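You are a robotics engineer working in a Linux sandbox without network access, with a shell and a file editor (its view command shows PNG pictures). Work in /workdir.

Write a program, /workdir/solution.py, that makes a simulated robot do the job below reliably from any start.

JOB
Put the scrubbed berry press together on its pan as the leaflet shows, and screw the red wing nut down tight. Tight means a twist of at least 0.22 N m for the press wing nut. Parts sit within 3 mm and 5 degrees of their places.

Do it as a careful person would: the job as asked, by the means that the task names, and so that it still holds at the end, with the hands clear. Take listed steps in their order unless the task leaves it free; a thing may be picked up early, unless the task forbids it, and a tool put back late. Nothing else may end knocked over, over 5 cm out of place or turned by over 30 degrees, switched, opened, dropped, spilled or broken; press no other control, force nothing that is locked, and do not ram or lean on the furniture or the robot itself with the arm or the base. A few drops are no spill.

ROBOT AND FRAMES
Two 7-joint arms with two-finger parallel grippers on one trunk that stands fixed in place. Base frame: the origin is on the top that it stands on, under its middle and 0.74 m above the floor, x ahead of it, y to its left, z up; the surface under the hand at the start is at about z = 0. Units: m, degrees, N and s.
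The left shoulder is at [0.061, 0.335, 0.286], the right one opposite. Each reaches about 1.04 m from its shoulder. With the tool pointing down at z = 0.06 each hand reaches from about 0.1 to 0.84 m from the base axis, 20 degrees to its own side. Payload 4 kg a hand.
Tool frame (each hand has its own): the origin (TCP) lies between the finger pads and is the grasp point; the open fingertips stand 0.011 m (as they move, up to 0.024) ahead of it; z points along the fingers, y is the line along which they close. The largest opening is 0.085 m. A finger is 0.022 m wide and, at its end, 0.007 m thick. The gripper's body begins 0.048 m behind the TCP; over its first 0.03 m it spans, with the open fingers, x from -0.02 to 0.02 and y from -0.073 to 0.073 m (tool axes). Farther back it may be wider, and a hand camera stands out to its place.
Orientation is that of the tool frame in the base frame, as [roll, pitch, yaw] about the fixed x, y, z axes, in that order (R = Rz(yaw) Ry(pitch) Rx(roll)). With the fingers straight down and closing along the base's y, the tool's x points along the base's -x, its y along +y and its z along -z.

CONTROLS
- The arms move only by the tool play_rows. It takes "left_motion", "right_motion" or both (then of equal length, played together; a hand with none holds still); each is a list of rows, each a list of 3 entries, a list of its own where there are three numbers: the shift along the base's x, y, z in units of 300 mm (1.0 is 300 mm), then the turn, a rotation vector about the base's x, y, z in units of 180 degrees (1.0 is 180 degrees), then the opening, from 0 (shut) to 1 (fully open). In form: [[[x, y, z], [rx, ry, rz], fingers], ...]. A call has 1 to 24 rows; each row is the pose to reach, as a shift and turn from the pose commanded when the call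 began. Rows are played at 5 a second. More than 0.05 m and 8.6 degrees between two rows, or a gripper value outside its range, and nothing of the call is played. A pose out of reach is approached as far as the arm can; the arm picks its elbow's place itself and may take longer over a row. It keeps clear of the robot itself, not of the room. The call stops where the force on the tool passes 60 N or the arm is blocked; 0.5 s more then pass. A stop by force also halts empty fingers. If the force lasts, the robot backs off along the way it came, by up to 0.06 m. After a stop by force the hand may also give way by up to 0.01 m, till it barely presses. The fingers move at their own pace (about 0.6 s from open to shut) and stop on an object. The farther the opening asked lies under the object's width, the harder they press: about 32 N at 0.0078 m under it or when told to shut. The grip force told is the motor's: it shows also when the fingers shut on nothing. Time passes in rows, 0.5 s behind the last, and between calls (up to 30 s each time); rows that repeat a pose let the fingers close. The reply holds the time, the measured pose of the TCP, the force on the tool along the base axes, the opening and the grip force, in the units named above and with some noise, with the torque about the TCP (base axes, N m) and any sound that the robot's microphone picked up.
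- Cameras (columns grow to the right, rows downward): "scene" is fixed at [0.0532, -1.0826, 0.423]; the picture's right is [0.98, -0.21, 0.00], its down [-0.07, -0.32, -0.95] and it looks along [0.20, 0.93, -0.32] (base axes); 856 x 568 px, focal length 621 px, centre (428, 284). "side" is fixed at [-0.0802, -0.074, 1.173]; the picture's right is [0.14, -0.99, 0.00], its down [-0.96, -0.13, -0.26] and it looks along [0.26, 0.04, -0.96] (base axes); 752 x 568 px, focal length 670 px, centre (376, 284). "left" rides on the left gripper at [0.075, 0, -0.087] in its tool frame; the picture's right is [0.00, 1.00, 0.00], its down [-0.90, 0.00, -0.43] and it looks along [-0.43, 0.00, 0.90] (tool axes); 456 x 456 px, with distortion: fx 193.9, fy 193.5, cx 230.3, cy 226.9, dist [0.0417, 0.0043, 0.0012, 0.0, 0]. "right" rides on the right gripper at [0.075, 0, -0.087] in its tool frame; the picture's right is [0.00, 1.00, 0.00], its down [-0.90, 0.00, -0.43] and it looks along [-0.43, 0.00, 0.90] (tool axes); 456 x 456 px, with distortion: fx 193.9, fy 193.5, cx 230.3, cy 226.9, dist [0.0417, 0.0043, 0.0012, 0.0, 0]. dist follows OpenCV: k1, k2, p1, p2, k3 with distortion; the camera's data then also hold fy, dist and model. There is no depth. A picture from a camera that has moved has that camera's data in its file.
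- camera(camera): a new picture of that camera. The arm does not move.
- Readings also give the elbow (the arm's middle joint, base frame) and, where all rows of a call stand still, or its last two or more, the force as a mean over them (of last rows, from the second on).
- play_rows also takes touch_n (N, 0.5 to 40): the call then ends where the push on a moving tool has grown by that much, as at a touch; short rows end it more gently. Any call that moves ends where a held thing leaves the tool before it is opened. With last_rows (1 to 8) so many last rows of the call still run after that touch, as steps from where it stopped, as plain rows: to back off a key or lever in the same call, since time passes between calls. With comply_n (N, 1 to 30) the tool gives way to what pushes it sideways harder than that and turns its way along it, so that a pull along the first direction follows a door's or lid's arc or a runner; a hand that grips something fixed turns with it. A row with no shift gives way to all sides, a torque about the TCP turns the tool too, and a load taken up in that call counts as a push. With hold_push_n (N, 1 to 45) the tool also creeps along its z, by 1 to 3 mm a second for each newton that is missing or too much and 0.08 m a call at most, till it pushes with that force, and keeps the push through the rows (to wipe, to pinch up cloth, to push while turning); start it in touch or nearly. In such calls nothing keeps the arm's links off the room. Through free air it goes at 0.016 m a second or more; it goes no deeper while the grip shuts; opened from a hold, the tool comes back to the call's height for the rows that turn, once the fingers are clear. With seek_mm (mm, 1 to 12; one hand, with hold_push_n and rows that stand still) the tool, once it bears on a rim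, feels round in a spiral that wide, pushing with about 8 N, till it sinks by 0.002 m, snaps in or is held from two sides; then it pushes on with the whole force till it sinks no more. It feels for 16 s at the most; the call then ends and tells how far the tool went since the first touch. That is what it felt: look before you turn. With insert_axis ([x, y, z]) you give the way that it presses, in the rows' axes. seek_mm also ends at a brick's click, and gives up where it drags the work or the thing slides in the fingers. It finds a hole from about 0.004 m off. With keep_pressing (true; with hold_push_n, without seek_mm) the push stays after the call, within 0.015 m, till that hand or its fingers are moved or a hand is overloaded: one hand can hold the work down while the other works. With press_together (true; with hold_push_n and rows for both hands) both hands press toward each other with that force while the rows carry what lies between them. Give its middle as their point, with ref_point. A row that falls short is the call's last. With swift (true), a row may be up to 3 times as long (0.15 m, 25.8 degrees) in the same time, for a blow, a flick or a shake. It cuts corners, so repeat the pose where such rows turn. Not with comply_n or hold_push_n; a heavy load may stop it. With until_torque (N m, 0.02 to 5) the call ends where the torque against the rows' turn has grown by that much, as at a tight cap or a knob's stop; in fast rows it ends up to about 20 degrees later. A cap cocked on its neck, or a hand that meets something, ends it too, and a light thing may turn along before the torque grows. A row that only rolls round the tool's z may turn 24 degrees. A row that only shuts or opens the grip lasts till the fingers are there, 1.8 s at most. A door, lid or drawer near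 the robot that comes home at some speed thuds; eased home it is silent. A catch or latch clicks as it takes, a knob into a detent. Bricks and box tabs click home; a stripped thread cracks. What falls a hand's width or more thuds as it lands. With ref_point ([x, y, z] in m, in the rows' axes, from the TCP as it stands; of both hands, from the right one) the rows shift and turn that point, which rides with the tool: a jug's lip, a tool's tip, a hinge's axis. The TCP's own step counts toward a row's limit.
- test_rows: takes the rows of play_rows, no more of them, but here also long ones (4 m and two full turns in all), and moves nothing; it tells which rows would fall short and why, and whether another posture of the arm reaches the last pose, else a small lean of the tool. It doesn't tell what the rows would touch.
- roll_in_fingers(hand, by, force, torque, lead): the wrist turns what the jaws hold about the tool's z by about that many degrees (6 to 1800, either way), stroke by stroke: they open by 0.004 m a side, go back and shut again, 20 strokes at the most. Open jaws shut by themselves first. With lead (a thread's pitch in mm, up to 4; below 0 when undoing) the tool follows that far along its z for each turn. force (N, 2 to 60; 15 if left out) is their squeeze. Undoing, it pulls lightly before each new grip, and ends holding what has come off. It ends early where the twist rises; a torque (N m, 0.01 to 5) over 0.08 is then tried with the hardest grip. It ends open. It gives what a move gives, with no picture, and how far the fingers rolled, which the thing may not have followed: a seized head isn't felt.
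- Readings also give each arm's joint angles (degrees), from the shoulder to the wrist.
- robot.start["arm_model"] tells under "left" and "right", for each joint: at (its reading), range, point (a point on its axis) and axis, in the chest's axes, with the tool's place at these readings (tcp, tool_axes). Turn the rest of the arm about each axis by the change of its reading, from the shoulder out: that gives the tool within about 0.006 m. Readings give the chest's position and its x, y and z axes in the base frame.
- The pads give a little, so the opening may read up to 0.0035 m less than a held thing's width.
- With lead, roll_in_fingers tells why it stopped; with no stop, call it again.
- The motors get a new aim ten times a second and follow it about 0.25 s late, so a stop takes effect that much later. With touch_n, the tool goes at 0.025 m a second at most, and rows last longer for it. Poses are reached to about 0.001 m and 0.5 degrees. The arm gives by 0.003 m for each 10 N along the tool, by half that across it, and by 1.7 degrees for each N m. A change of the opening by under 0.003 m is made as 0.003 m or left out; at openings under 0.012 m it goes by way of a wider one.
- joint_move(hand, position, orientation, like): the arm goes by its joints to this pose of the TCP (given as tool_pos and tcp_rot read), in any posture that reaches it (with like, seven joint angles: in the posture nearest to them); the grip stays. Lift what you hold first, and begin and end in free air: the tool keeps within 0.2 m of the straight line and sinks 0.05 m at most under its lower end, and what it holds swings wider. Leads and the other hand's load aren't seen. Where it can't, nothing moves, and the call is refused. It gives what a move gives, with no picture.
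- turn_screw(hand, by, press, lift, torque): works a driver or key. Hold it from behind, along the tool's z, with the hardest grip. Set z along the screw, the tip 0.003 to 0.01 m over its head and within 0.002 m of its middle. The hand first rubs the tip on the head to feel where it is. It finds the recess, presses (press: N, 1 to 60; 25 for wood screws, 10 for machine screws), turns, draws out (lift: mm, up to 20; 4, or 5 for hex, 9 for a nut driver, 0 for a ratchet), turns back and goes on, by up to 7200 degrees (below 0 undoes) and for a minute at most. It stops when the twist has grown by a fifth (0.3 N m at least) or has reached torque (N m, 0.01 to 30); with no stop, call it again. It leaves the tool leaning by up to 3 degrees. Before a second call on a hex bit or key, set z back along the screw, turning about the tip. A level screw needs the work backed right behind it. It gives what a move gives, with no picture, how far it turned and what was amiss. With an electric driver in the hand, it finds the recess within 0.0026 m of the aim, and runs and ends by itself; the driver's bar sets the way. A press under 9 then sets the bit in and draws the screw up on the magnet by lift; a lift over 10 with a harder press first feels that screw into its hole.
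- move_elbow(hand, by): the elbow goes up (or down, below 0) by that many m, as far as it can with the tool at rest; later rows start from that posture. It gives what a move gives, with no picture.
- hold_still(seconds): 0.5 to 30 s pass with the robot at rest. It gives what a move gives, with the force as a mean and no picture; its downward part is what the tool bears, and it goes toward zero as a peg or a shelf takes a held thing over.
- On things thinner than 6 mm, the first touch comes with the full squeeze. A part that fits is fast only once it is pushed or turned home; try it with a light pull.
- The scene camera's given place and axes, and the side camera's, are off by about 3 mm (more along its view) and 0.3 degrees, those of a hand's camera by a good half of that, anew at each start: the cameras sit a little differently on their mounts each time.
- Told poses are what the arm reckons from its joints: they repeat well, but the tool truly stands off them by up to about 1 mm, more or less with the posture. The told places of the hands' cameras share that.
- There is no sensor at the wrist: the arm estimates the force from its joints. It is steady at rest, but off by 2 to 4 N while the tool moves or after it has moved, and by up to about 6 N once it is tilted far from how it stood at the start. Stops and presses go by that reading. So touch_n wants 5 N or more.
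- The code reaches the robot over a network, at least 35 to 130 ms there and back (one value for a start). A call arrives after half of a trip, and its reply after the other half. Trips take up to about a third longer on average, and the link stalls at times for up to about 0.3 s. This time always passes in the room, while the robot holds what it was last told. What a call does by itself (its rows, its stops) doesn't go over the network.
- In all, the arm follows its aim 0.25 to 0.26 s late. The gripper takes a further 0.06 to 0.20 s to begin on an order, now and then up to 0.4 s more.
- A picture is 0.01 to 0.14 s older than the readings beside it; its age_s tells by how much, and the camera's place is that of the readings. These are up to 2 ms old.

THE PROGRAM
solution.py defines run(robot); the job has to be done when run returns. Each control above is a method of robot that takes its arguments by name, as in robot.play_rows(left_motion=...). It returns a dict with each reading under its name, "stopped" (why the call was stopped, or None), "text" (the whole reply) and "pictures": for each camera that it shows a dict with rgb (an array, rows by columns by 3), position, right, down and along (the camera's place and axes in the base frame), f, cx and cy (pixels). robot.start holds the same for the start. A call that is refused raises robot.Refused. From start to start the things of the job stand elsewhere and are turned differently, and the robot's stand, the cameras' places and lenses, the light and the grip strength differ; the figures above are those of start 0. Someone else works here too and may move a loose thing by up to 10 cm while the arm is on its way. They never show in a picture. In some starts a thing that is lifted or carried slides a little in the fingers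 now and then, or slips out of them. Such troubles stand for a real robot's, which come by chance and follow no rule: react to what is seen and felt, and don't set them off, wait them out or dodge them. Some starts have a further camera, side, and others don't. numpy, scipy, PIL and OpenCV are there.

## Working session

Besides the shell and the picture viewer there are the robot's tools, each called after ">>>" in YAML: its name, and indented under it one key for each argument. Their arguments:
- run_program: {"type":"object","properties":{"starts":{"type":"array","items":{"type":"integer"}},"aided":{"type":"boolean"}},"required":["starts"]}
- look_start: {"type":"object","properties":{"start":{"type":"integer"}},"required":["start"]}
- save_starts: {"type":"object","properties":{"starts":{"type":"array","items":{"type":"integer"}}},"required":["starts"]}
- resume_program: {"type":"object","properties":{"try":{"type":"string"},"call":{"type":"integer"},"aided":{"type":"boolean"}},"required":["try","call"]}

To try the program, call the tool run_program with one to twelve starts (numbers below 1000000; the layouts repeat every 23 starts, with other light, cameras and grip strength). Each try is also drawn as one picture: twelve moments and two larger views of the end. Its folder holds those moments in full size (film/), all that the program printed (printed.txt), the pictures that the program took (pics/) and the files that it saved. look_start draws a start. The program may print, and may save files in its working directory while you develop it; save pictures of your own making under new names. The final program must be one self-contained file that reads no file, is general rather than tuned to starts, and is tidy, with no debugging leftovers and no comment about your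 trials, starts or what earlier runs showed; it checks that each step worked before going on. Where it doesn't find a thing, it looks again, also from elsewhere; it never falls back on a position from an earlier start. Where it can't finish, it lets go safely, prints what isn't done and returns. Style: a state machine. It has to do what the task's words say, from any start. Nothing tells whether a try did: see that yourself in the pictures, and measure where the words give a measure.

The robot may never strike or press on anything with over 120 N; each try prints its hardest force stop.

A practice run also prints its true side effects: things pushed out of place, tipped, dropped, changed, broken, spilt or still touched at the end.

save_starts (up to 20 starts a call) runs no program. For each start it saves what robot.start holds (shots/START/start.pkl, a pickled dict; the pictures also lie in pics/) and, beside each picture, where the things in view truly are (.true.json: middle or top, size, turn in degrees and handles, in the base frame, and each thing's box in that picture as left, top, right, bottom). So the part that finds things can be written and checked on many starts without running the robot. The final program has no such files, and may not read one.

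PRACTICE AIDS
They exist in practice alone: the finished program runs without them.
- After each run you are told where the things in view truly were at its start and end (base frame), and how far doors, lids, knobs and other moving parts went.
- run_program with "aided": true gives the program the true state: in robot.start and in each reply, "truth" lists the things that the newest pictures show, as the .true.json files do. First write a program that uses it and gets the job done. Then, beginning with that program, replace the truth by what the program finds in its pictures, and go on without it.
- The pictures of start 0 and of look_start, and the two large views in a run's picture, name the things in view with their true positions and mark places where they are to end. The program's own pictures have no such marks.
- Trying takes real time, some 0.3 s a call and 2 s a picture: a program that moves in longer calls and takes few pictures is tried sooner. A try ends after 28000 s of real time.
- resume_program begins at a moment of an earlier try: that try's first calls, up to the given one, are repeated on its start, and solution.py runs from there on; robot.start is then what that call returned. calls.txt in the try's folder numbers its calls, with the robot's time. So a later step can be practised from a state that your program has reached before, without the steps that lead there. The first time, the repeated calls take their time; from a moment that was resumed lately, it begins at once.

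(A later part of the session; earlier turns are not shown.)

```bash
cd /workdir && cat src/g_arm.py src/h_world.py
```

```text
# ---------------------------------------------------------------- driving the arms

TOUCH = 7.0


class Setback(Exception):
    """A step that did not work as planned."""


class OutOfReach(Setback):
    """A move that the arm could not follow to its end."""


class Readings:
    """The robot, and the newest of each of its readings."""

    def __init__(self, robot):
        self.robot, self.values = robot, dict(robot.start)

    def call(self, control, **arguments):
        try:
            reply = getattr(self.robot, control)(**arguments)
        except self.robot.Refused as refusal:
            raise Setback(f"{control} was refused: {refusal}") from None
        self.values.update(reply)
        return reply


class Arm:
    ROWS_PER_CALL = 24

    def __init__(self, readings, hand):
        self.readings, self.hand = readings, hand
        self.side = 1 if hand == "left" else -1
        self.kinematics = Kinematics(readings.robot.start, hand)
        self.aim, self.grip = self.pose, min(self.opening, FULL_OPENING)
        picture = readings.robot.start["pictures"].get(hand) or self._picture()
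        self.lens = Lens(inverse(self.pose) @ camera_pose(picture))
        self.first_view = View(picture, self.lens, self.pose, self.grip)
        foot = self.kinematics.points[0, :2]
        self.base = Body(Shape(Tube(0, 0.047, 0, 0.2, foot), Tube(0, 0.058, 0.2, 0.33, foot)), np.eye(4))

    def _reading(self, name):
        return np.array(self.readings.values[f"{self.hand}_{name}"], float)

    @property
    def pose(self):
        pose = shift(*self._reading("tool_pos"))
        pose[:3, :3] = Rotation.from_euler("xyz", self._reading("tcp_rot"), degrees=True).as_matrix()
        return pose

    @property
    def height(self):
        return self._reading("tool_pos")[2]

    @property
    def posture(self):
        return np.radians(self._reading("joint angles"))

    @property
    def wrist_turn(self):
        """How far the last joint is turned counterclockwise, as seen from above."""
        return np.degrees(self.posture[6]) * np.sign(self.kinematics.chain(self.posture[None])[2][0, 6, 2])

    @property
    def opening(self):
        return float(self._reading("gripper_width"))

    @property
    def force(self):
        return self._reading("wrist_force")

    @property
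    def torque(self):
        return self._reading("ft_torque")

    def body(self):
        """The whole arm, as it stands now, as an obstacle."""
        (tool,), (points,), _ = self.kinematics.chain(self.posture[None])
        palm = apply(tool, (0, 0, -0.11))
        return Body(Shape(Rod(points[1], points[3], 0.065), Rod(points[3], points[5], 0.06), Rod(points[5], palm, 0.06),
                          Ball(palm, 0.11), Ball(apply(tool, (0, 0, -0.03)), 0.08)), np.eye(4))

    def _picture(self):
        return self.readings.call("camera", camera=self.hand)["pictures"][self.hand]

    def look(self):
        return View(self._picture(), self.lens, self.pose, min(self.opening, FULL_OPENING))

    def _rows(self, poses):
        changes = difference(np.array(poses), self.aim) / [0.3, 0.3, 0.3, 180, 180, 180]
        return [[change[:3].tolist(), change[3:].tolist(), self.grip / FULL_OPENING] for change in changes]

    def _calls(self, goals, stride, sweep, pause):
        """The poses on the way through the goals, in lots that one call can play."""
        poses, start = [], self.aim
        for goal in goals:
            change = difference(goal, start)
            count = int(np.ceil(max(length(change[:3]) / stride, length(change[3:]) / sweep, 1e-6)))
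            poses += [nudged(start, change * step / count) for step in range(1, count + 1)]
            start = goal
        poses += poses[-1:] * pause
        size = min(self.ROWS_PER_CALL, int(170 / sweep))
        return [poses[begin:begin + size] for begin in range(0, len(poses), size)]

    def move(self, *goals, stride=0.04, sweep=7.0, pause=0, **options):
        """Moves along straight lines through the goals; tells why it stopped early, else None."""
        for poses in self._calls(goals, stride, sweep, pause):
            reply = self.readings.call("play_rows", **{f"{self.hand}_motion": self._rows(poses)}, **options)
            short = next((f"{name}: {text}" for name, text in reply.items() if "out of reach" in name), None)
            if reply["stopped"] or short:
                self.aim = self.pose
                return reply["stopped"] or short
            self.aim = poses[-1]
        return None

    def go(self, *goals, **options):
        """A move through free air, which has to arrive."""
        why = self.move(*goals, **options)
        if why:
            raise (OutOfReach if "out of reach" in why else Setback)(why)
        if length(difference(self.aim, self.pose)[:3]) > 0.002:
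            self.aim = self.pose

    def feel(self, *goals, stride=0.005):
        """A slow move that ends at a touch; tells whether there was one."""
        why = self.move(*goals, stride=stride, touch_n=TOUCH)
        if why and "as much as was asked" not in why:
            raise Setback(why)
        return bool(why)

    def settle(self, goal, point):
        """Comes down onto the goal, as judged at a point of the tool frame.

        Friction makes the joints stop short in a way that repeats, so each correction also comes from above.
        """
        for _ in range(3):
            self.aim, above = self.pose, shift(z=0.006) @ goal
            self.go(above, above, goal, stride=0.012, pause=1)
            if length(apply(goal, point) - apply(self.pose, point)) < 0.0005:
                break

    def rise_to(self, height, stride=0.015):
        if self.height < height:
            self.aim = self.pose
            self.go(shift(z=height - self.height) @ self.aim, stride=stride)

    def sink_to(self, height, stride=0.005):
        """Feels its way straight down. A touch is tried once more, as the force estimate may have been wrong."""
        for _ in range(4):
            before = self.height
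            if before < height + 0.001 or not self.feel(shift(z=height - before) @ self.aim, stride=stride):
                return
            if before - self.height < 0.002:
                return
            stride = min(stride, 0.002)

    def twist(self, axis, degrees, sweep, **options):
        """Rolls the tool about the z axis of the pose axis; tells whether the torque stopped it."""
        self.aim = self.pose
        goals = [axis @ turn("z", angle) @ inverse(axis) @ self.aim for angle in np.linspace(0, degrees, 4)[1:]]
        why = self.move(*goals, sweep=sweep, **options)
        self.aim = self.pose
        if why and "the torque grew" not in why:
            raise Setback(why)
        return bool(why)

    def set_opening(self, opening, pause=2):
        self.grip = float(np.clip(opening, 0, FULL_OPENING))
        self.move(self.aim, pause=pause)

    def swing(self, posture):
        """Goes to the posture on a straight line of the joints, in pieces short enough to be taken directly."""
        start = self.posture
        pieces = int(np.ceil((np.abs(posture - start) / np.radians([50, 40, 50, 50, 80, 60, 150])).max() + 1e-9))
        for like in np.linspace(start, posture, pieces + 1)[1:]:
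            goal = self.kinematics.pose(like)
            try:
                why = self.readings.call(
                    "joint_move", hand=self.hand, position=goal[:3, 3].tolist(), like=np.degrees(like).tolist(),
                    orientation=Rotation.from_matrix(goal[:3, :3]).as_euler("xyz", degrees=True).tolist())["stopped"]
            except Setback:
                why = self.move(*self.kinematics.chain(np.linspace(self.posture, like, 7)[1:])[0])
            arrived = not why and length(difference(goal, self.pose)[:3]) < 0.003
            self.aim = goal if arrived else self.pose
            joints = self.kinematics.chain(np.array([self.posture, like]))[1]
            if why or length(joints[1] - joints[0]).max() > 0.1:
                raise Setback(why or "the arm took another posture")


# ---------------------------------------------------------------- planning

HOVER = 0.31
STEEPEST_TILT = 77
RISES = np.array([0, 0.005, 0.008, 0.012, 0.025, 0.04, 0.06, 0.085, 0.115, 0.15, 0.2, 1.0])
# The courses of ways: at each corner the rise, and how far the tool has drawn back toward the wrist.
STRAIGHT = np.array([(0.0, 0.0)])
SLANTED = np.array([(0.006, 0.0), (0.04, 0.04), (0.25, 0.09)])
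FLAT = np.array([(0.002, 0.0), (0.012, 0.06), (0.25, 0.1)])


def tightness(room):
    """From 0 with ample room to 1 with none left; infinite where room lacks."""
    return np.where(room > 0, np.exp(-np.abs(room)), np.inf)


def travel_cost(posture, postures):
    return 0.06 * np.abs(postures - posture) @ [1, 1, 1, 1, 1, 1, 0.5]


@dataclass(eq=False)
class Way:
    """A path between a tool pose and the free air above it, where the arm has the posture top.

    A skew way begins along the faces of the pads, however they lean.
    """
    end: np.ndarray
    course: np.ndarray = field(default_factory=lambda: STRAIGHT)
    skew: bool = False
    cost: float = 0.0
    top: np.ndarray = None

    def at(self, rise):
        rise, closing = min(rise, HOVER - self.end[2, 3]), self.end[:3, 1]
        back = unit(np.cross(closing, UP))
        back *= -np.sign(back @ (self.end[:3, 2] + 0.1 * self.end[:3, 0]))
        aside = -self.skew * closing[2] * closing * [1, 1, 0] / max(1 - closing[2] ** 2, 0.1)
        return shift(*(rise * UP + np.interp(rise, *self.course.T) * back + min(rise, 0.04) * aside)) @ self.end

    def between(self, start, stop):
        """The poses to go through from one rise to another."""
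        corners = [rise for rise in {*self.course[:2, 0], 0.04} if min(start, stop) < rise < max(start, stop)]
        return [self.at(rise) for rise in sorted(corners, reverse=stop < start) + [stop]]


class World:
    """What stands on the bench, as far as it is known. The bench and its pan stand in a corner of the room.

    The last piece of furniture is the leaflet: until that is found, all the room that it could take up.
    """

    CORNER = np.array([0.46, 0.615])
    BERTH = 0.012

    def __init__(self, arms, pan):
        self.pan = pan
        unknown = Body(Shape(Block((0.25, 0.9, 0.27), shift(0.34, 0.1, 0.135))), shift(*pan.pose[:3, 3]))
        self.furniture = [Body(TRUNK, np.eye(4)), *[arm.base for arm in arms], unknown]
        self.resting = {arm: arm.body() for arm in arms}
        self.things = []

    @property
    def bench(self):
        """The middle of the bench and half its sides."""
        return self.pan.pose[:3, 3] + [0.04, 0, 0], (0.4, 0.6)

    def occluders(self, *but):
        return [body for body in (self.pan, *self.furniture, *self.things) if body not in but]

    def gaps(self, spheres, arm, ignore=()):
        """How much room each set of spheres has. What is no part of the job gets a wider berth."""
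        centres, radii = spheres[..., :3], spheres[..., 3]
        nearest = (self.pan.pose[:2, 3] + self.CORNER - centres[..., :2]).min(axis=-1) - self.BERTH
        wide = self.furniture + [body for other, body in self.resting.items() if other is not arm]
        for body in (*wide, self.pan, *self.things):
            if body not in ignore:
                distance = body.distance(centres, radii + 0.06) - (self.BERTH if body in wide else 0.0005)
                nearest = np.minimum(nearest, distance)
        over_bench = (centres[..., 2] - 1.3 * radii).min(axis=-1) + 0.002
        return np.minimum((nearest - radii).min(axis=-1), np.where(over_bench > 0, np.inf, over_bench))

    def hand_room(self, arm, tools, carried, ignore=()):
        """The room about what rides with the tool, 1 being a fair amount."""
        spheres = np.broadcast_to(carried, tools.shape[:-2] + carried.shape).copy()
        spheres[..., :3] = carried[:, :3] @ np.swapaxes(tools[..., :3, :3], -1, -2) + tools[..., None, :3, 3]
        return self.gaps(spheres, arm, ignore) / 0.008

    def link_room(self, arm, postures):
        """The room about the arm's links, 1 being a fair amount."""
        hand, links = arm.kinematics.spheres(postures, hand_spheres(FULL_OPENING)[::3])
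        upper_arm = links[:, None, :7]
        own = length(hand[:, :, None, :3] - upper_arm[..., :3]) - hand[:, :, None, 3] - upper_arm[..., 3] + 0.01
        return np.minimum(self.gaps(links[:, 3:], arm, [arm.base]), own.min(axis=(1, 2))) / 0.025

    def posture_risk(self, arm, postures):
        straight_wrist = np.exp(-np.abs(postures[:, 5]) / 0.25)
        return (tightness(self.link_room(arm, postures)) + tightness((arm.kinematics.leeway(postures) - 3) / 10)
                + straight_wrist)

    def best_posture(self, arm, goals, carried):
        """The safest near posture that holds one of the goals, or None."""
        postures, which = arm.kinematics.solutions(goals)
        if not len(postures):
            return None
        costs = (tightness(self.hand_room(arm, goals, carried))[which] + self.posture_risk(arm, postures)
                 + travel_cost(arm.posture, postures))
        return postures[costs.argmin()] if np.isfinite(costs.min()) else None

    def best_way(self, arm, ways, loads, start):
        """The best of the ways for an arm that comes from the posture start, or None.

        Each load is a set of spheres that ride with the tool from some height up, and the bodies that it may touch.
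        """
        ways = [way for way in ways if angle_between(way.end[:3, 2], -UP) < STEEPEST_TILT]
        if not ways:
            return None
        paths = np.array([[way.at(rise) for rise in RISES] for way in ways])
        rooms = [np.where(paths[..., 2, 3] < lowest, np.inf, self.hand_room(arm, paths, spheres, ignore))
                 for spheres, lowest, ignore in loads]
        costs = tightness(np.min(rooms, axis=(0, 2))) + [0.3 * way.course.any() for way in ways]
        free = np.flatnonzero(np.isfinite(costs))
        if not len(free):
            return None
        postures, which = arm.kinematics.solutions(paths[free, 0])
        if not len(postures):
            return None
        which, risks = free[which], self.posture_risk(arm, postures)
        for goals in paths[which][:, [5, 7, 9, 10, 11]].swapaxes(0, 1):
            before, postures = postures, arm.kinematics.follow(postures, goals, 3)
            smooth = arm.kinematics.reaches(postures, goals) & (np.abs(postures - before).max(axis=1) < 0.7)
            risks = np.maximum(risks, np.where(smooth, self.posture_risk(arm, postures), np.inf))
        costs = costs[which] + risks + travel_cost(start, postures)
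        best = costs.argmin()
        return replace(ways[which[best]], cost=costs[best], top=postures[best]) if np.isfinite(costs[best]) else None

    def route(self, arm, goal, carried):
        """Postures to swing through, the goal last. Near its ends the route may be as tight as they are."""
        kinematics, ends = arm.kinematics, np.array([arm.posture, goal])

        def rooms(postures):
            tools = kinematics.chain(postures)[0]
            return np.minimum(self.hand_room(arm, tools, carried), self.link_room(arm, postures)), tools[:, 2, 3]

        end_rooms, end_heights = rooms(ends)
        usual = np.clip(end_rooms.min() - 0.1, 0.2, 0.9)

        def toward(a, b):
            """The posture b if the line from a to it is clear, else a point short of the first obstacle."""
            postures = np.linspace(a, b, int(np.abs(b - a).max() / 0.07) + 3)
            room, heights = rooms(postures)
            near_ends = (end_rooms - 0.3 + np.abs(postures[:, None] - ends).max(axis=2)).min(axis=1)
            blocked = (room < np.minimum(usual, near_ends)) | (heights < end_heights.min() - 0.03)
            return postures[int(0.7 * blocked.argmax())] if blocked.any() else b

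        def shortened(path):
            farthest = next((i for i in range(len(path) - 1, 1, -1) if toward(path[0], path[i]) is path[i]), 1)
            return [path[farthest]] + (shortened(path[farthest:]) if farthest < len(path) - 1 else [])

        if toward(ends[0], goal) is goal:
            return [goal]
        random = np.random.default_rng(0)
        trees = [[[ends[0]]], [[goal]]]
        for attempt in range(1000):
            near, far = trees[attempt % 2], trees[1 - attempt % 2]
            spread = np.radians([30, 20, 30, 20, 30, 25, 40]) * min(0.4 + attempt / 150, 2.5)
            via = np.clip(ends[0] + random.random(7) * (goal - ends[0]) + spread * random.normal(size=7),
                          kinematics.low + 0.1, kinematics.high - 0.1)
            branch = min(near, key=lambda path: length(path[-1] - via))
            via = toward(branch[-1], via)
            if length(via - branch[-1]) > 0.1:
                near.append(branch + [via])
                other = min(far, key=lambda path: length(path[-1] - via))
                if toward(via, other[-1]) is other[-1]:
                    path = branch + [via] + other[::-1]
                    return shortened(path[::-1] if attempt % 2 else path)
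        raise Setback("no way leads there")
```

```bash
cd /workdir && cat src/e_parts.py src/d_view.py
```

```text
# ---------------------------------------------------------------- the press and its parts

FLOOR = 0.055
RING_TOP = 0.0686
SPINDLE_TOP = 0.19
OUTLET = 0.090
POCKET = 0.056
POCKET_TURNS = [turn("z", angle) for angle in range(0, 360, 45)]

# The pan's frame lies on the table under the spindle, its x axis toward the outlet.
SPINDLE = Tube(0, 0.007, FLOOR, SPINDLE_TOP)
PAN = Shape(
    Tube(0, 0.115, 0.046, FLOOR), Tube(0.108, 0.115, FLOOR, 0.0703), Octagon(0.0463, 0.0663, FLOOR, RING_TOP), SPINDLE,
    Tube(0, 0.014, 0.015, FLOOR, at=(OUTLET, 0)),
    *[Block(size, turn("z", angle) @ shift(*middle)) for angle in (60, 180, 300)
      for size, middle in (((0.05, 0.026, 0.01), (0.116, 0, 0.005)), ((0.03, 0.016, 0.044), (0.102, 0, 0.022)))],
    edges=[circle([0, 0, 0.0703], 0.1078)] + [
        segment(*apply(turned, [(flat, -half, RING_TOP), (flat, half, RING_TOP)])) for turned in POCKET_TURNS
        for flat, half in ((0.0462, 0.017), (0.0502, 0.016), (0.0615, 0.016), (0.0663, 0.025))])

# The leaflet's frame lies under the middle of its lower edge, its x axis toward the back.
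SHEET = Block((0.002, 0.42, 0.297), shift(z=0.003) @ turn("y", 30) @ shift(z=0.1485))
LEAFLET = Shape(SHEET, Block((0.19, 0.42, 0.002), shift(0.1, 0, 0.001)),
                Block((0.08, 0.3, 0.15), shift(0.15, 0, 0.075)), edges=SHEET.rims)

TRUNK = Shape(Tube(0, 0.052, 0, 0.047), Tube(0, 0.042, 0, 0.085),
              Block((0.19, 0.054, 0.024), shift(-0.016, 0.006, 0.091)),
              Rod((0, 0, 0.1), (-0.155, 0, 0.72), 0.018), Ball((-0.11, 0, 0.83), 0.15))

RACK_BLOCK = Block((0.128, 0.184, 0.022), shift(z=0.011))
SLOTS = [shift(x, y, 0.006) for x in (-0.033, 0.033) for y in (-0.069, -0.023, 0.023, 0.069)]
SLOT_DEPTH = 0.016
# A stave stands straight in its slot, or leans as far as the slot's play lets it.
LEANS = np.array([shift(z=0.008) @ turn("x", angle) @ shift(z=-0.008) for angle in (0, -7.5, 7.5)])


def stave_block(pose=np.eye(4)):
    return Block((0.036, 0.01, 0.095), pose @ shift(z=0.0475))


def rack_shape(staves):
    """The rack with its staves (for each slot a pose in the rack's frame, or None) and the empty slots' mouths."""
    mouths = [Block((0.038, 0.012, 0), slot @ shift(z=SLOT_DEPTH)) for slot in SLOTS]
    return Shape(RACK_BLOCK, *[mouth if pose is None else stave_block(pose) for mouth, pose in zip(mouths, staves)])


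# Seen edge-on, a stave shares its long edges with much else. The two ends of its top are its own.
STAVE_ENDS = Shape(stave_block(), edges=[segment((x, -0.005, 0.095), (x, 0.005, 0.095)) for x in (-0.018, 0.018)])
RACK = rack_shape([None] * len(SLOTS))
LUGS = [Block((0.004, 0.028, 0.024), shift(x, 0, 0.032)) for x in (-0.063, 0.063)]
SIEVE_MIDDLE = np.array([0, 0, 0.024])
ON_ITS_SIDE = shift(0, 0, 0.0139) @ turn("y", 96) @ shift(z=-0.0165)
FACE_DOWN = shift(-0.0475, 0, 0.005) @ turn("y", 90) @ turn("z", 90)
ON_EDGE = shift(-0.0475, 0, 0.018) @ turn("y", 90)
ON_ITS_HUB = shift(-0.015, 0, 0.0155) @ turn("y", 90) @ turn("z", 90)
# Let go on the rim of its hub like this, the nut tips onto its foot.
ON_ITS_RIM = turn("x", 30) @ shift(y=0.0155)


@dataclass(eq=False)
class Grip:
    """The tool's pose in a part's frame, the part's width between the pads, and how much wider they are opened."""
    pose: np.ndarray
    width: float
    play: float


def grips(width, lowest, depth, tilts, at=(0.0, 0.0), azimuths=(0,), rest=np.eye(4), play=0.02):
    """Grips, tilted about the closing line, on a part that has the pose rest.

    The pads reach down to lowest, and their point depth behind the fingertips lies over the point at.
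    """
    heights = lowest + depth * np.cos(np.radians(tilts)) + 0.011 * np.abs(np.sin(np.radians(tilts)))
    back = shift(z=depth - fingertip(width))
    return [Grip(inverse(rest) @ shift(*at, height) @ aimed(azimuth, tilt) @ back, width, play)
            for tilt, height in zip(tilts, heights) for azimuth in azimuths]


def lying_stave_grips(tilt):
    return [grip for width, lowest, rest, play in ((0.036, 0.0015, FACE_DOWN, 0.01), (0.01, 0.015, ON_EDGE, 0.02))
            for x in (0, 0.035, -0.035) for grip in grips(width, lowest, 0.004, (tilt,), (x, 0), (0, 180), rest, play)]


@dataclass(eq=False)
class Kind:
    """A kind of thing.

    Its hue is as View.hues gives it. A turn by period about its z axis leaves it the same (0: any turn).
    A body of the kind counts as seen from the support sure on. Its grips are listed best first; the spare ones serve
    only to stand it where it can be gripped anew. lying holds its poses on the bench when toppled, its top toward x,
    and with the lying grips it can be laid down another way.
    """
    name: str
    shape: Shape
    hue: tuple
    period: int = 0
    sure: float = 0.5
    grips: list = field(default_factory=list)
    spare_grips: list = field(default_factory=list)
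    lying: tuple = ()
    lying_grips: list = field(default_factory=list)

    @property
    def turns(self):
        return np.array([turn("z", angle) for angle in range(0, 360, self.period or 15)])


METAL = (0.0, 0.0)
STRAINER = Kind(
    "strainer", Shape(Tube(0, 0.0095, 0, 0.012), Tube(0, 0.0145, 0.012, 0.014), Tube(0, 0.0125, 0.014, 0.033)),
    METAL, 0, 0.3, grips(0.025, 0.0165, 0.01, (0, -20, 20, 40, 55, -40)), grips(0.025, 0.0165, 0.006, (65, -40, 75)),
    (ON_ITS_SIDE,), grips(0.025, 0.003, 0.008, (0, 30), (0.008, 0), (0, 180), ON_ITS_SIDE))
DRAIN_PLATE = Kind(
    "drain plate", Shape(Tube(0.00775, 0.045, 0, 0.0035), Tube(0.00775, 0.0115, 0.0035, 0.02)),
    METAL, 0, 0.5, grips(0.023, 0.0045, 0.009, (50, 56, -42, 0, 14)), grips(0.023, 0.0045, 0.004, (64,)))
PRESS_PLATE = Kind(
    "press plate", Shape(Tube(0.0125, 0.045, 0, 0.016), Tube(0.0125, 0.025, 0.016, 0.03)),
    (0.15, 0.17), 0, 0.55, grips(0.05, 0.017, 0.01, (40, 50, -38, 0, 20)), grips(0.05, 0.017, 0.004, (60, 70)))
SPACER = Kind(
    "spacer", Shape(Tube(0.00775, 0.027, 0, 0.022)),
    (0.26, 0.21), 0, 0.55, grips(0.054, 0.002, 0.01, (40, 25, 50, 0, -35)), grips(0.054, 0.005, 0.004, (56, 64)))
STAVE = Kind(
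    "stave", Shape(stave_block()),
    (0.2, 0.29), 180, 0.3, grips(0.01, 0.077, 0.009, (0,)) + grips(0.01, 0.072, 0.01, (-20, 20, -35, 35, 50)),
    grips(0.036, 0.0015, 0.002, (-40, -30), (0.03, 0), (0,), FACE_DOWN, 0.01)
    + grips(0.036, 0.0015, 0.002, (45, 55), (0.03, 0), (180,), FACE_DOWN, 0.01) + lying_stave_grips(35),
    (FACE_DOWN, ON_EDGE), lying_stave_grips(0))
HOOP = Kind(
    "hoop", Shape(Octagon(0.054, 0.065, 0.017, 0.0205), Octagon(0.062, 0.065, 0, 0.017), *LUGS),
    METAL, 180, 0.45, grips(0.004, 0.0235, 0.01, (0, 20, -20, 35, -35), (0.063, 0), (90, -90)),
    [grip for angle in (45, 90, 135)
     for grip in grips(0.011, 0.004, 0.01, (0,), (0.0595, 0), (90, -90), turn("z", angle))])
COLLAR = Kind(
    "collar", Shape(Tube(0.00775, 0.022, 0, 0.01)),
    (0.24, 0.9), 0, 0.5, grips(0.044, 0.001, 0.005, (0,)) + grips(0.044, 0.001, 0.012, (35, 50, -35)),
    grips(0.044, 0.001, 0.003, (54, 60)))
NUT = Kind(
    "wing nut", Shape(Tube(0.0075, 0.0155, 0, 0.03),
                      *[Rod((side * 0.016, 0, 0.022), (side * 0.04, 0, 0.022), 0.006) for side in (-1, 1)],
                      *[Ball((side * 0.0455, 0, 0.022), 0.0095) for side in (-1, 1)]),
    (0.8, 0.08), 180, 0.45, grips(0.031, 0.008, 0.01, (0,)),
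    grips(0.031, 0.008, 0.01, (20, -20, 40, 55), play=0.012) + grips(0.031, 0.016, 0.006, (0,), play=0.008)
    + grips(0.012, 0.015, 0.007, (0,), (0.0265, 0), (0, 180), play=0.008)
    + grips(0.03, 0.022, 0.005, (0, 20, -20), (0, 0), (90, -90), ON_ITS_HUB),
    (ON_ITS_HUB,), grips(0.031, 0.0095, 0.006, (0, 20, 40), (-0.013, 0), (0,), ON_ITS_HUB))
FULL_RACK = Kind(
    "stave rack", Shape(RACK_BLOCK, *map(stave_block, SLOTS),
                        edges=[edge for edge in RACK_BLOCK.rims if edge[:, 2].min() > 0.02]), (0.19, 0.24), 180)


@dataclass(eq=False)
class Seat:
    """Where a part is put, in the pan's frame, and the height at which its origin first meets its guide.

    A part that sinks the rest of the way by itself may be let go as much as short above; the nut is screwed that far.
    """
    kind: Kind
    pose: np.ndarray
    entry: float
    any_turn: bool = False
    short: float = 0.0


STAVE_TOP = FLOOR + 0.095
# In the leaflet's order.
SEATS = [Seat(STRAINER, shift(OUTLET, 0, FLOOR - 0.012), FLOOR),
         Seat(DRAIN_PLATE, shift(z=FLOOR), SPINDLE_TOP, short=0.003),
         Seat(PRESS_PLATE, shift(z=FLOOR + 0.004), SPINDLE_TOP, short=0.003),
         *[Seat(SPACER, shift(z=FLOOR + 0.034 + 0.022 * below), SPINDLE_TOP, short=0.003) for below in range(3)],
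         *[Seat(STAVE, turned @ shift(POCKET, 0, FLOOR) @ turn("z", 90), RING_TOP) for turned in POCKET_TURNS],
         Seat(HOOP, shift(z=STAVE_TOP - 0.017) @ turn("z", 90), STAVE_TOP),
         Seat(COLLAR, shift(z=FLOOR + 0.1), SPINDLE_TOP, short=0.003),
         Seat(NUT, shift(z=FLOOR + 0.11), SPINDLE_TOP, any_turn=True, short=0.011)]


# ---------------------------------------------------------------- pictures and edge fitting

RAY_STEPS = np.concatenate([np.geomspace(0.001, 0.01, 6, endpoint=False), np.arange(0.01, 0.21, 0.004)])


def lookup(image, pixels):
    """The image's values at pixels of any array shape; zero outside."""
    flat = np.ascontiguousarray(np.clip(pixels, -9, 9000), np.float32).reshape(-1, 2)
    grid = np.pad(flat, ((0, -len(flat) % 512 or 512), (0, 0))).reshape(-1, 512, 2)
    values = cv2.remap(image, grid, None, cv2.INTER_LINEAR).reshape((-1,) + image.shape[2:])
    return values[:len(flat)].reshape(pixels.shape[:-1] + image.shape[2:])


def blurred(image, sigma):
    return cv2.GaussianBlur(image, (0, 0), sigma)


def hand_outlines(opening):
    """The corners of convex pieces that cover the gripper, in the tool frame."""
    y, tip = opening / 2, fingertip(opening)
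    sections = [[(0.011, y, y + 0.008, tip), (0.011, y, y + 0.014, tip - 0.038)],
                [(0.014, y + 0.001, y + 0.016, tip - 0.036), (0.02, y + 0.001, y + 0.035, tip - 0.046)],
                [(0.02, y + 0.001, y + 0.035, tip - 0.044), (0.02, 0.006, 0.08, -0.075)],
                [(0.009, 0, 0.022, -0.048), (0.016, 0, 0.035, -0.068)]]
    return [np.array([(x, side * y, z) for half, near, far, z in piece for x in (-half, half) for y in (near, far)])
            for piece in sections for side in (-1, 1)]


def camera_pose(picture):
    pose = np.eye(4)
    axes = np.column_stack([picture["right"], picture["down"], picture["along"]])
    pose[:3, :3], pose[:3, 3] = Rotation.from_matrix(axes).as_matrix(), picture["position"]
    return pose


@dataclass
class Lens:
    """A hand camera: its place on the tool and its colour cast."""
    mount: np.ndarray
    cast: np.ndarray = field(default_factory=lambda: np.zeros(2))


class View:
    """A picture of a hand camera."""

    def __init__(self, picture, lens, tool, opening):
        self.lens, self.tool = lens, tool
        self.focal = np.array([picture["f"], picture.get("fy", picture["f"])])
        self.centre = np.array([picture["cx"], picture["cy"]]) - 0.25
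        self.distortion = np.array(picture.get("dist", np.zeros(5)), float)
        self.image = blurred(picture["rgb"].astype(np.float32), 0.6)
        self.clear = self.uncovered(apply(self.tool, corners) for corners in hand_outlines(opening))
        self.lines = self._line_directions()

    def uncovered(self, hulls):
        """1 at the pixels that none of the convex hulls covers, else 0."""
        mask = np.zeros(self.image.shape[:2], np.uint8)
        mask[3:-3, 3:-3] = 1
        for corners in hulls:
            corners = corners[(corners - self.eye) @ self.camera[:3, 2] > 0.005]
            if len(corners):
                cv2.fillConvexPoly(mask, cv2.convexHull(self.project(corners).round().astype(np.int32)), 0)
        return cv2.erode(mask, np.ones((5, 5))).astype(np.float32)

    def free_of(self, bodies):
        """1 at the pixels that show neither the hand nor any of the bodies, else 0."""
        return self.clear * self.uncovered(apply(body.pose, hull) for body in bodies for hull in body.shape.hulls)

    def _line_directions(self):
        """For each pixel the doubled angle of its gradient, as a vector that nears length 1 on a distinct edge."""
        level = blurred(self.image.mean(axis=2), 3)[..., None] + 25
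        dx, dy = (cv2.Sobel(self.image, cv2.CV_32F, *order) / (8 * level) for order in ((1, 0), (0, 1)))
        doubled = blurred(np.dstack([(dx * dx - dy * dy).mean(axis=2), (2 * dx * dy).mean(axis=2)]), 0.7)
        return doubled / (length(doubled)[..., None] + 0.02 ** 2)

    @cached_property
    def busy(self):
        """For each pixel how much edge there is about it (0 to 1)."""
        return blurred(length(self.lines), 1.5)

    @cached_property
    def glints(self):
        """Near 1 about small bright spots, else 0."""
        grey = self.image.mean(axis=2)
        ground = cv2.morphologyEx(grey, cv2.MORPH_OPEN, cv2.getStructuringElement(cv2.MORPH_ELLIPSE, (21, 21)))
        ground = np.maximum(ground, cv2.medianBlur(grey.astype(np.uint8), 41))
        return cv2.dilate(np.clip((grey / (ground + 1) - 1.05) / 0.25, 0, 1), np.ones((7, 7)))

    @cached_property
    def holes(self):
        """Near 1 on small dark dots, else 0."""
        grey = np.log(self.image.mean(axis=2) + 8)
        xx, yy, xy = (cv2.Sobel(grey, cv2.CV_32F, *order) / 4 for order in ((2, 0), (0, 2), (1, 1)))
        least_curvature = (xx + yy) / 2 - np.hypot((xx - yy) / 2, xy)
        return np.clip((least_curvature - 0.012) / 0.02, 0, 1)

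    @property
    def camera(self):
        return self.tool @ self.lens.mount

    @property
    def eye(self):
        return self.camera[:3, 3]

    def project(self, points):
        camera = self.camera
        local = (points - camera[:3, 3]) @ camera[:3, :3]
        x, y = np.moveaxis(np.clip(local[..., :2] / np.maximum(local[..., 2:], 1e-4), -4, 4), -1, 0)
        k1, k2, p1, p2, k3 = self.distortion
        r2 = x * x + y * y
        radial = 1 + r2 * (k1 + r2 * (k2 + r2 * k3))
        bent = np.stack([x * radial + 2 * p1 * x * y + p2 * (r2 + 2 * x * x),
                         y * radial + 2 * p2 * x * y + p1 * (r2 + 2 * y * y)], axis=-1)
        return bent * self.focal + self.centre

    def hues(self, points):
        """How much redder than green and how much greener than blue the points look; the table has (0, 0)."""
        return -np.diff(np.log(lookup(self.image, self.project(points)) + 8), axis=-1) - self.lens.cast

    def sees(self, points):
        return lookup(self.clear, self.project(points)) > 0.99

    def outline(self, points, directions):
        """Where edge points fall in the picture, and the edges' normals there."""
        pixels = self.project(points)
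        along = unit(self.project(points + 1e-4 * directions) - pixels)
        return pixels, along[..., ::-1] * [1, -1]

    def agreement(self, pixels, normals):
        """Near 1 where the picture has an edge with that normal, about 0 on blank or cluttered ground."""
        x, y = normals[..., 0], normals[..., 1]
        found = lookup(self.lines, pixels)
        return found[..., 0] * (x * x - y * y) + found[..., 1] * 2 * x * y

    def nearest_edges(self, pixels, normals, reach):
        """How far along each normal the picture's edge lies, in pixels, and how distinct it is (0 to 1)."""
        offsets = np.arange(-reach - 1, reach + 1.01, 0.5)
        probes = pixels[:, None] + offsets[:, None] * normals[:, None]
        along = (normals[:, ::-1] * [1, -1])[:, None]
        profile = sum(lookup(self.image, probes + step * along) for step in (-1, 0, 1)) / 3
        slope = length(profile[:, 2:] - profile[:, :-2]) / (np.sqrt(3) * (profile.mean(axis=(1, 2))[:, None] + 25))
        before, here, after, offsets = slope[:, :-2], slope[:, 1:-1], slope[:, 2:], offsets[2:-2]
        merit = ((here >= before) & (here > after)) * here / (here + 0.06) * np.exp(-(offsets / reach) ** 2)
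        best = np.arange(len(pixels)), merit.argmax(axis=1)
        before, here, after = before[best], here[best], after[best]
        fine = np.clip(0.25 * (before - after) / np.minimum(before + after - 2 * here, -1e-9), -0.25, 0.25)
        return offsets[best[1]] + fine, (merit[best] > 0) * here ** 2 / (here ** 2 + 0.025 ** 2)


@dataclass(eq=False)
class Body:
    """A shape at a pose."""
    shape: Shape
    pose: np.ndarray

    @property
    def middle(self):
        return apply(self.pose, self.shape.middle)

    @property
    def points(self):
        return apply(self.pose, self.shape.points)

    @property
    def upright(self):
        return angle_between(self.pose[:3, 2], UP) < 4

    def distance(self, points, within=np.inf):
        """The signed distance to the body; where that is surely over within, only a lower bound."""
        distances = length(points - self.middle) - self.shape.radius
        near = distances < within
        if near.any():
            distances[near] = self.shape.distance(apply(inverse(self.pose), points[near]))
        return distances

    def visible_edges(self, view, others=(), masked=True):
        """The edge points that the view can tell apart, with their directions, in the body's own frame."""
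        eye = view.eye
        curves = self.shape.edges(apply(inverse(self.pose), eye))
        edges, owner = np.vstack(curves), np.repeat(np.arange(len(curves)), [len(curve) for curve in curves])
        points = apply(self.pose, edges[:, :3])
        keep = np.flatnonzero(view.sees(points) | (not masked))
        for body in (self, *others):
            to_eye = eye - points[keep]
            rays = points[keep, None] + RAY_STEPS[:, None] * unit(to_eye)[:, None]
            depth = -0.0002 if body is self else np.minimum(RAY_STEPS / 4 - 0.001, 0.0015)
            blocked = (body.distance(rays, 0.002) < depth) & (RAY_STEPS < length(to_eye)[:, None])
            keep = keep[~blocked.any(axis=1)]
        edges, owner, points = edges[keep], owner[keep], points[keep]
        pixels, normals = view.outline(points, edges[:, 3:] @ self.pose[:3, :3].T)
        a, b = cKDTree(pixels).query_pairs(4.0, output_type="ndarray").T
        merging = ((owner[a] != owner[b]) & (np.abs((normals[a] * normals[b]).sum(1)) > 0.9)
                   & (np.abs(((pixels[a] - pixels[b]) * normals[a]).sum(1)) < 2.0))
        ranges = length(points - eye)
        return np.delete(edges, np.where(ranges[a] > ranges[b], a, b)[merging], axis=0)


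def fit_edges(sightings, place, spread, reaches):
    """The parameters, near zero by about their spread, that lay a body's edges onto the pictures' edges.

    sightings holds pairs of a view and the edges to be found in it. place(parameters, view) gives the body's
    pose for that view, and reaches tells for each round how many pixels away an edge is looked for.
    """
    spread = np.array(spread, float)
    sightings = [(view, edges) for view, edges in sightings if len(edges)]
    values = np.zeros(len(spread))
    for reach in reaches if sightings else ():
        slopes, offsets, weights = [], [], []
        for view, edges in sightings:
            pose = place(values * spread, view)
            pixels, normals = view.outline(apply(pose, edges[:, :3]), edges[:, 3:] @ pose[:3, :3].T)
            offset, weight = view.nearest_edges(pixels, normals, reach)
            moved = [view.project(apply(place((values + step) * spread, view), edges[:, :3]))
                     for step in 0.01 * np.eye(len(spread))]
            slopes.append(((np.array(moved) - pixels) * normals).sum(axis=2).T / 0.01)
            offsets.append(offset)
            weights.append(weight * (lookup(view.clear, pixels) > 0.99))
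        slopes, offsets, weights = np.vstack(slopes), np.concatenate(offsets), np.concatenate(weights)
        step = np.zeros(len(spread))
        for scale in (reach, reach / 2, reach / 3, reach / 3):
            weighted = slopes.T * (weights / (1 + ((offsets - slopes @ step) / scale) ** 2) ** 2)
            step = np.linalg.solve(weighted @ slopes + np.eye(len(spread)), weighted @ offsets - values)
        values += step
    return values * spread


def support(body, views, others=()):
    """How well the pictures bear the body out (1 at best), and on how many edge points that rests."""
    scores = [np.zeros(0)]
    for view in views:
        edges = body.visible_edges(view, others)
        scores.append(view.agreement(*view.outline(apply(body.pose, edges[:, :3]), edges[:, 3:] @ body.pose[:3, :3].T)))
    scores = np.concatenate(scores)
    return scores.sum() / (len(scores) + 5), len(scores)


def refined(body, views, spread, others=(), reaches=(4, 3, 2), axes=np.eye(3)):
    """The body moved onto its edges in the pictures; spread says how far it may shift and turn on each of the axes."""
    spread = np.array(spread, float)
    free = np.flatnonzero(spread)
    for rounds in (reaches, (2, 1.5, 1.5)):
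        start = body.pose @ shift(*body.shape.middle)

        def place(values, _view=None):
            change = np.zeros(6)
            change[free] = values
            return nudged(start, (change.reshape(2, 3) @ axes.T).ravel()) @ shift(*-body.shape.middle)

        sightings = [(view, body.visible_edges(view, others)) for view in views]
        body = Body(body.shape, place(fit_edges(sightings, place, spread[free], rounds)))
    return body
```

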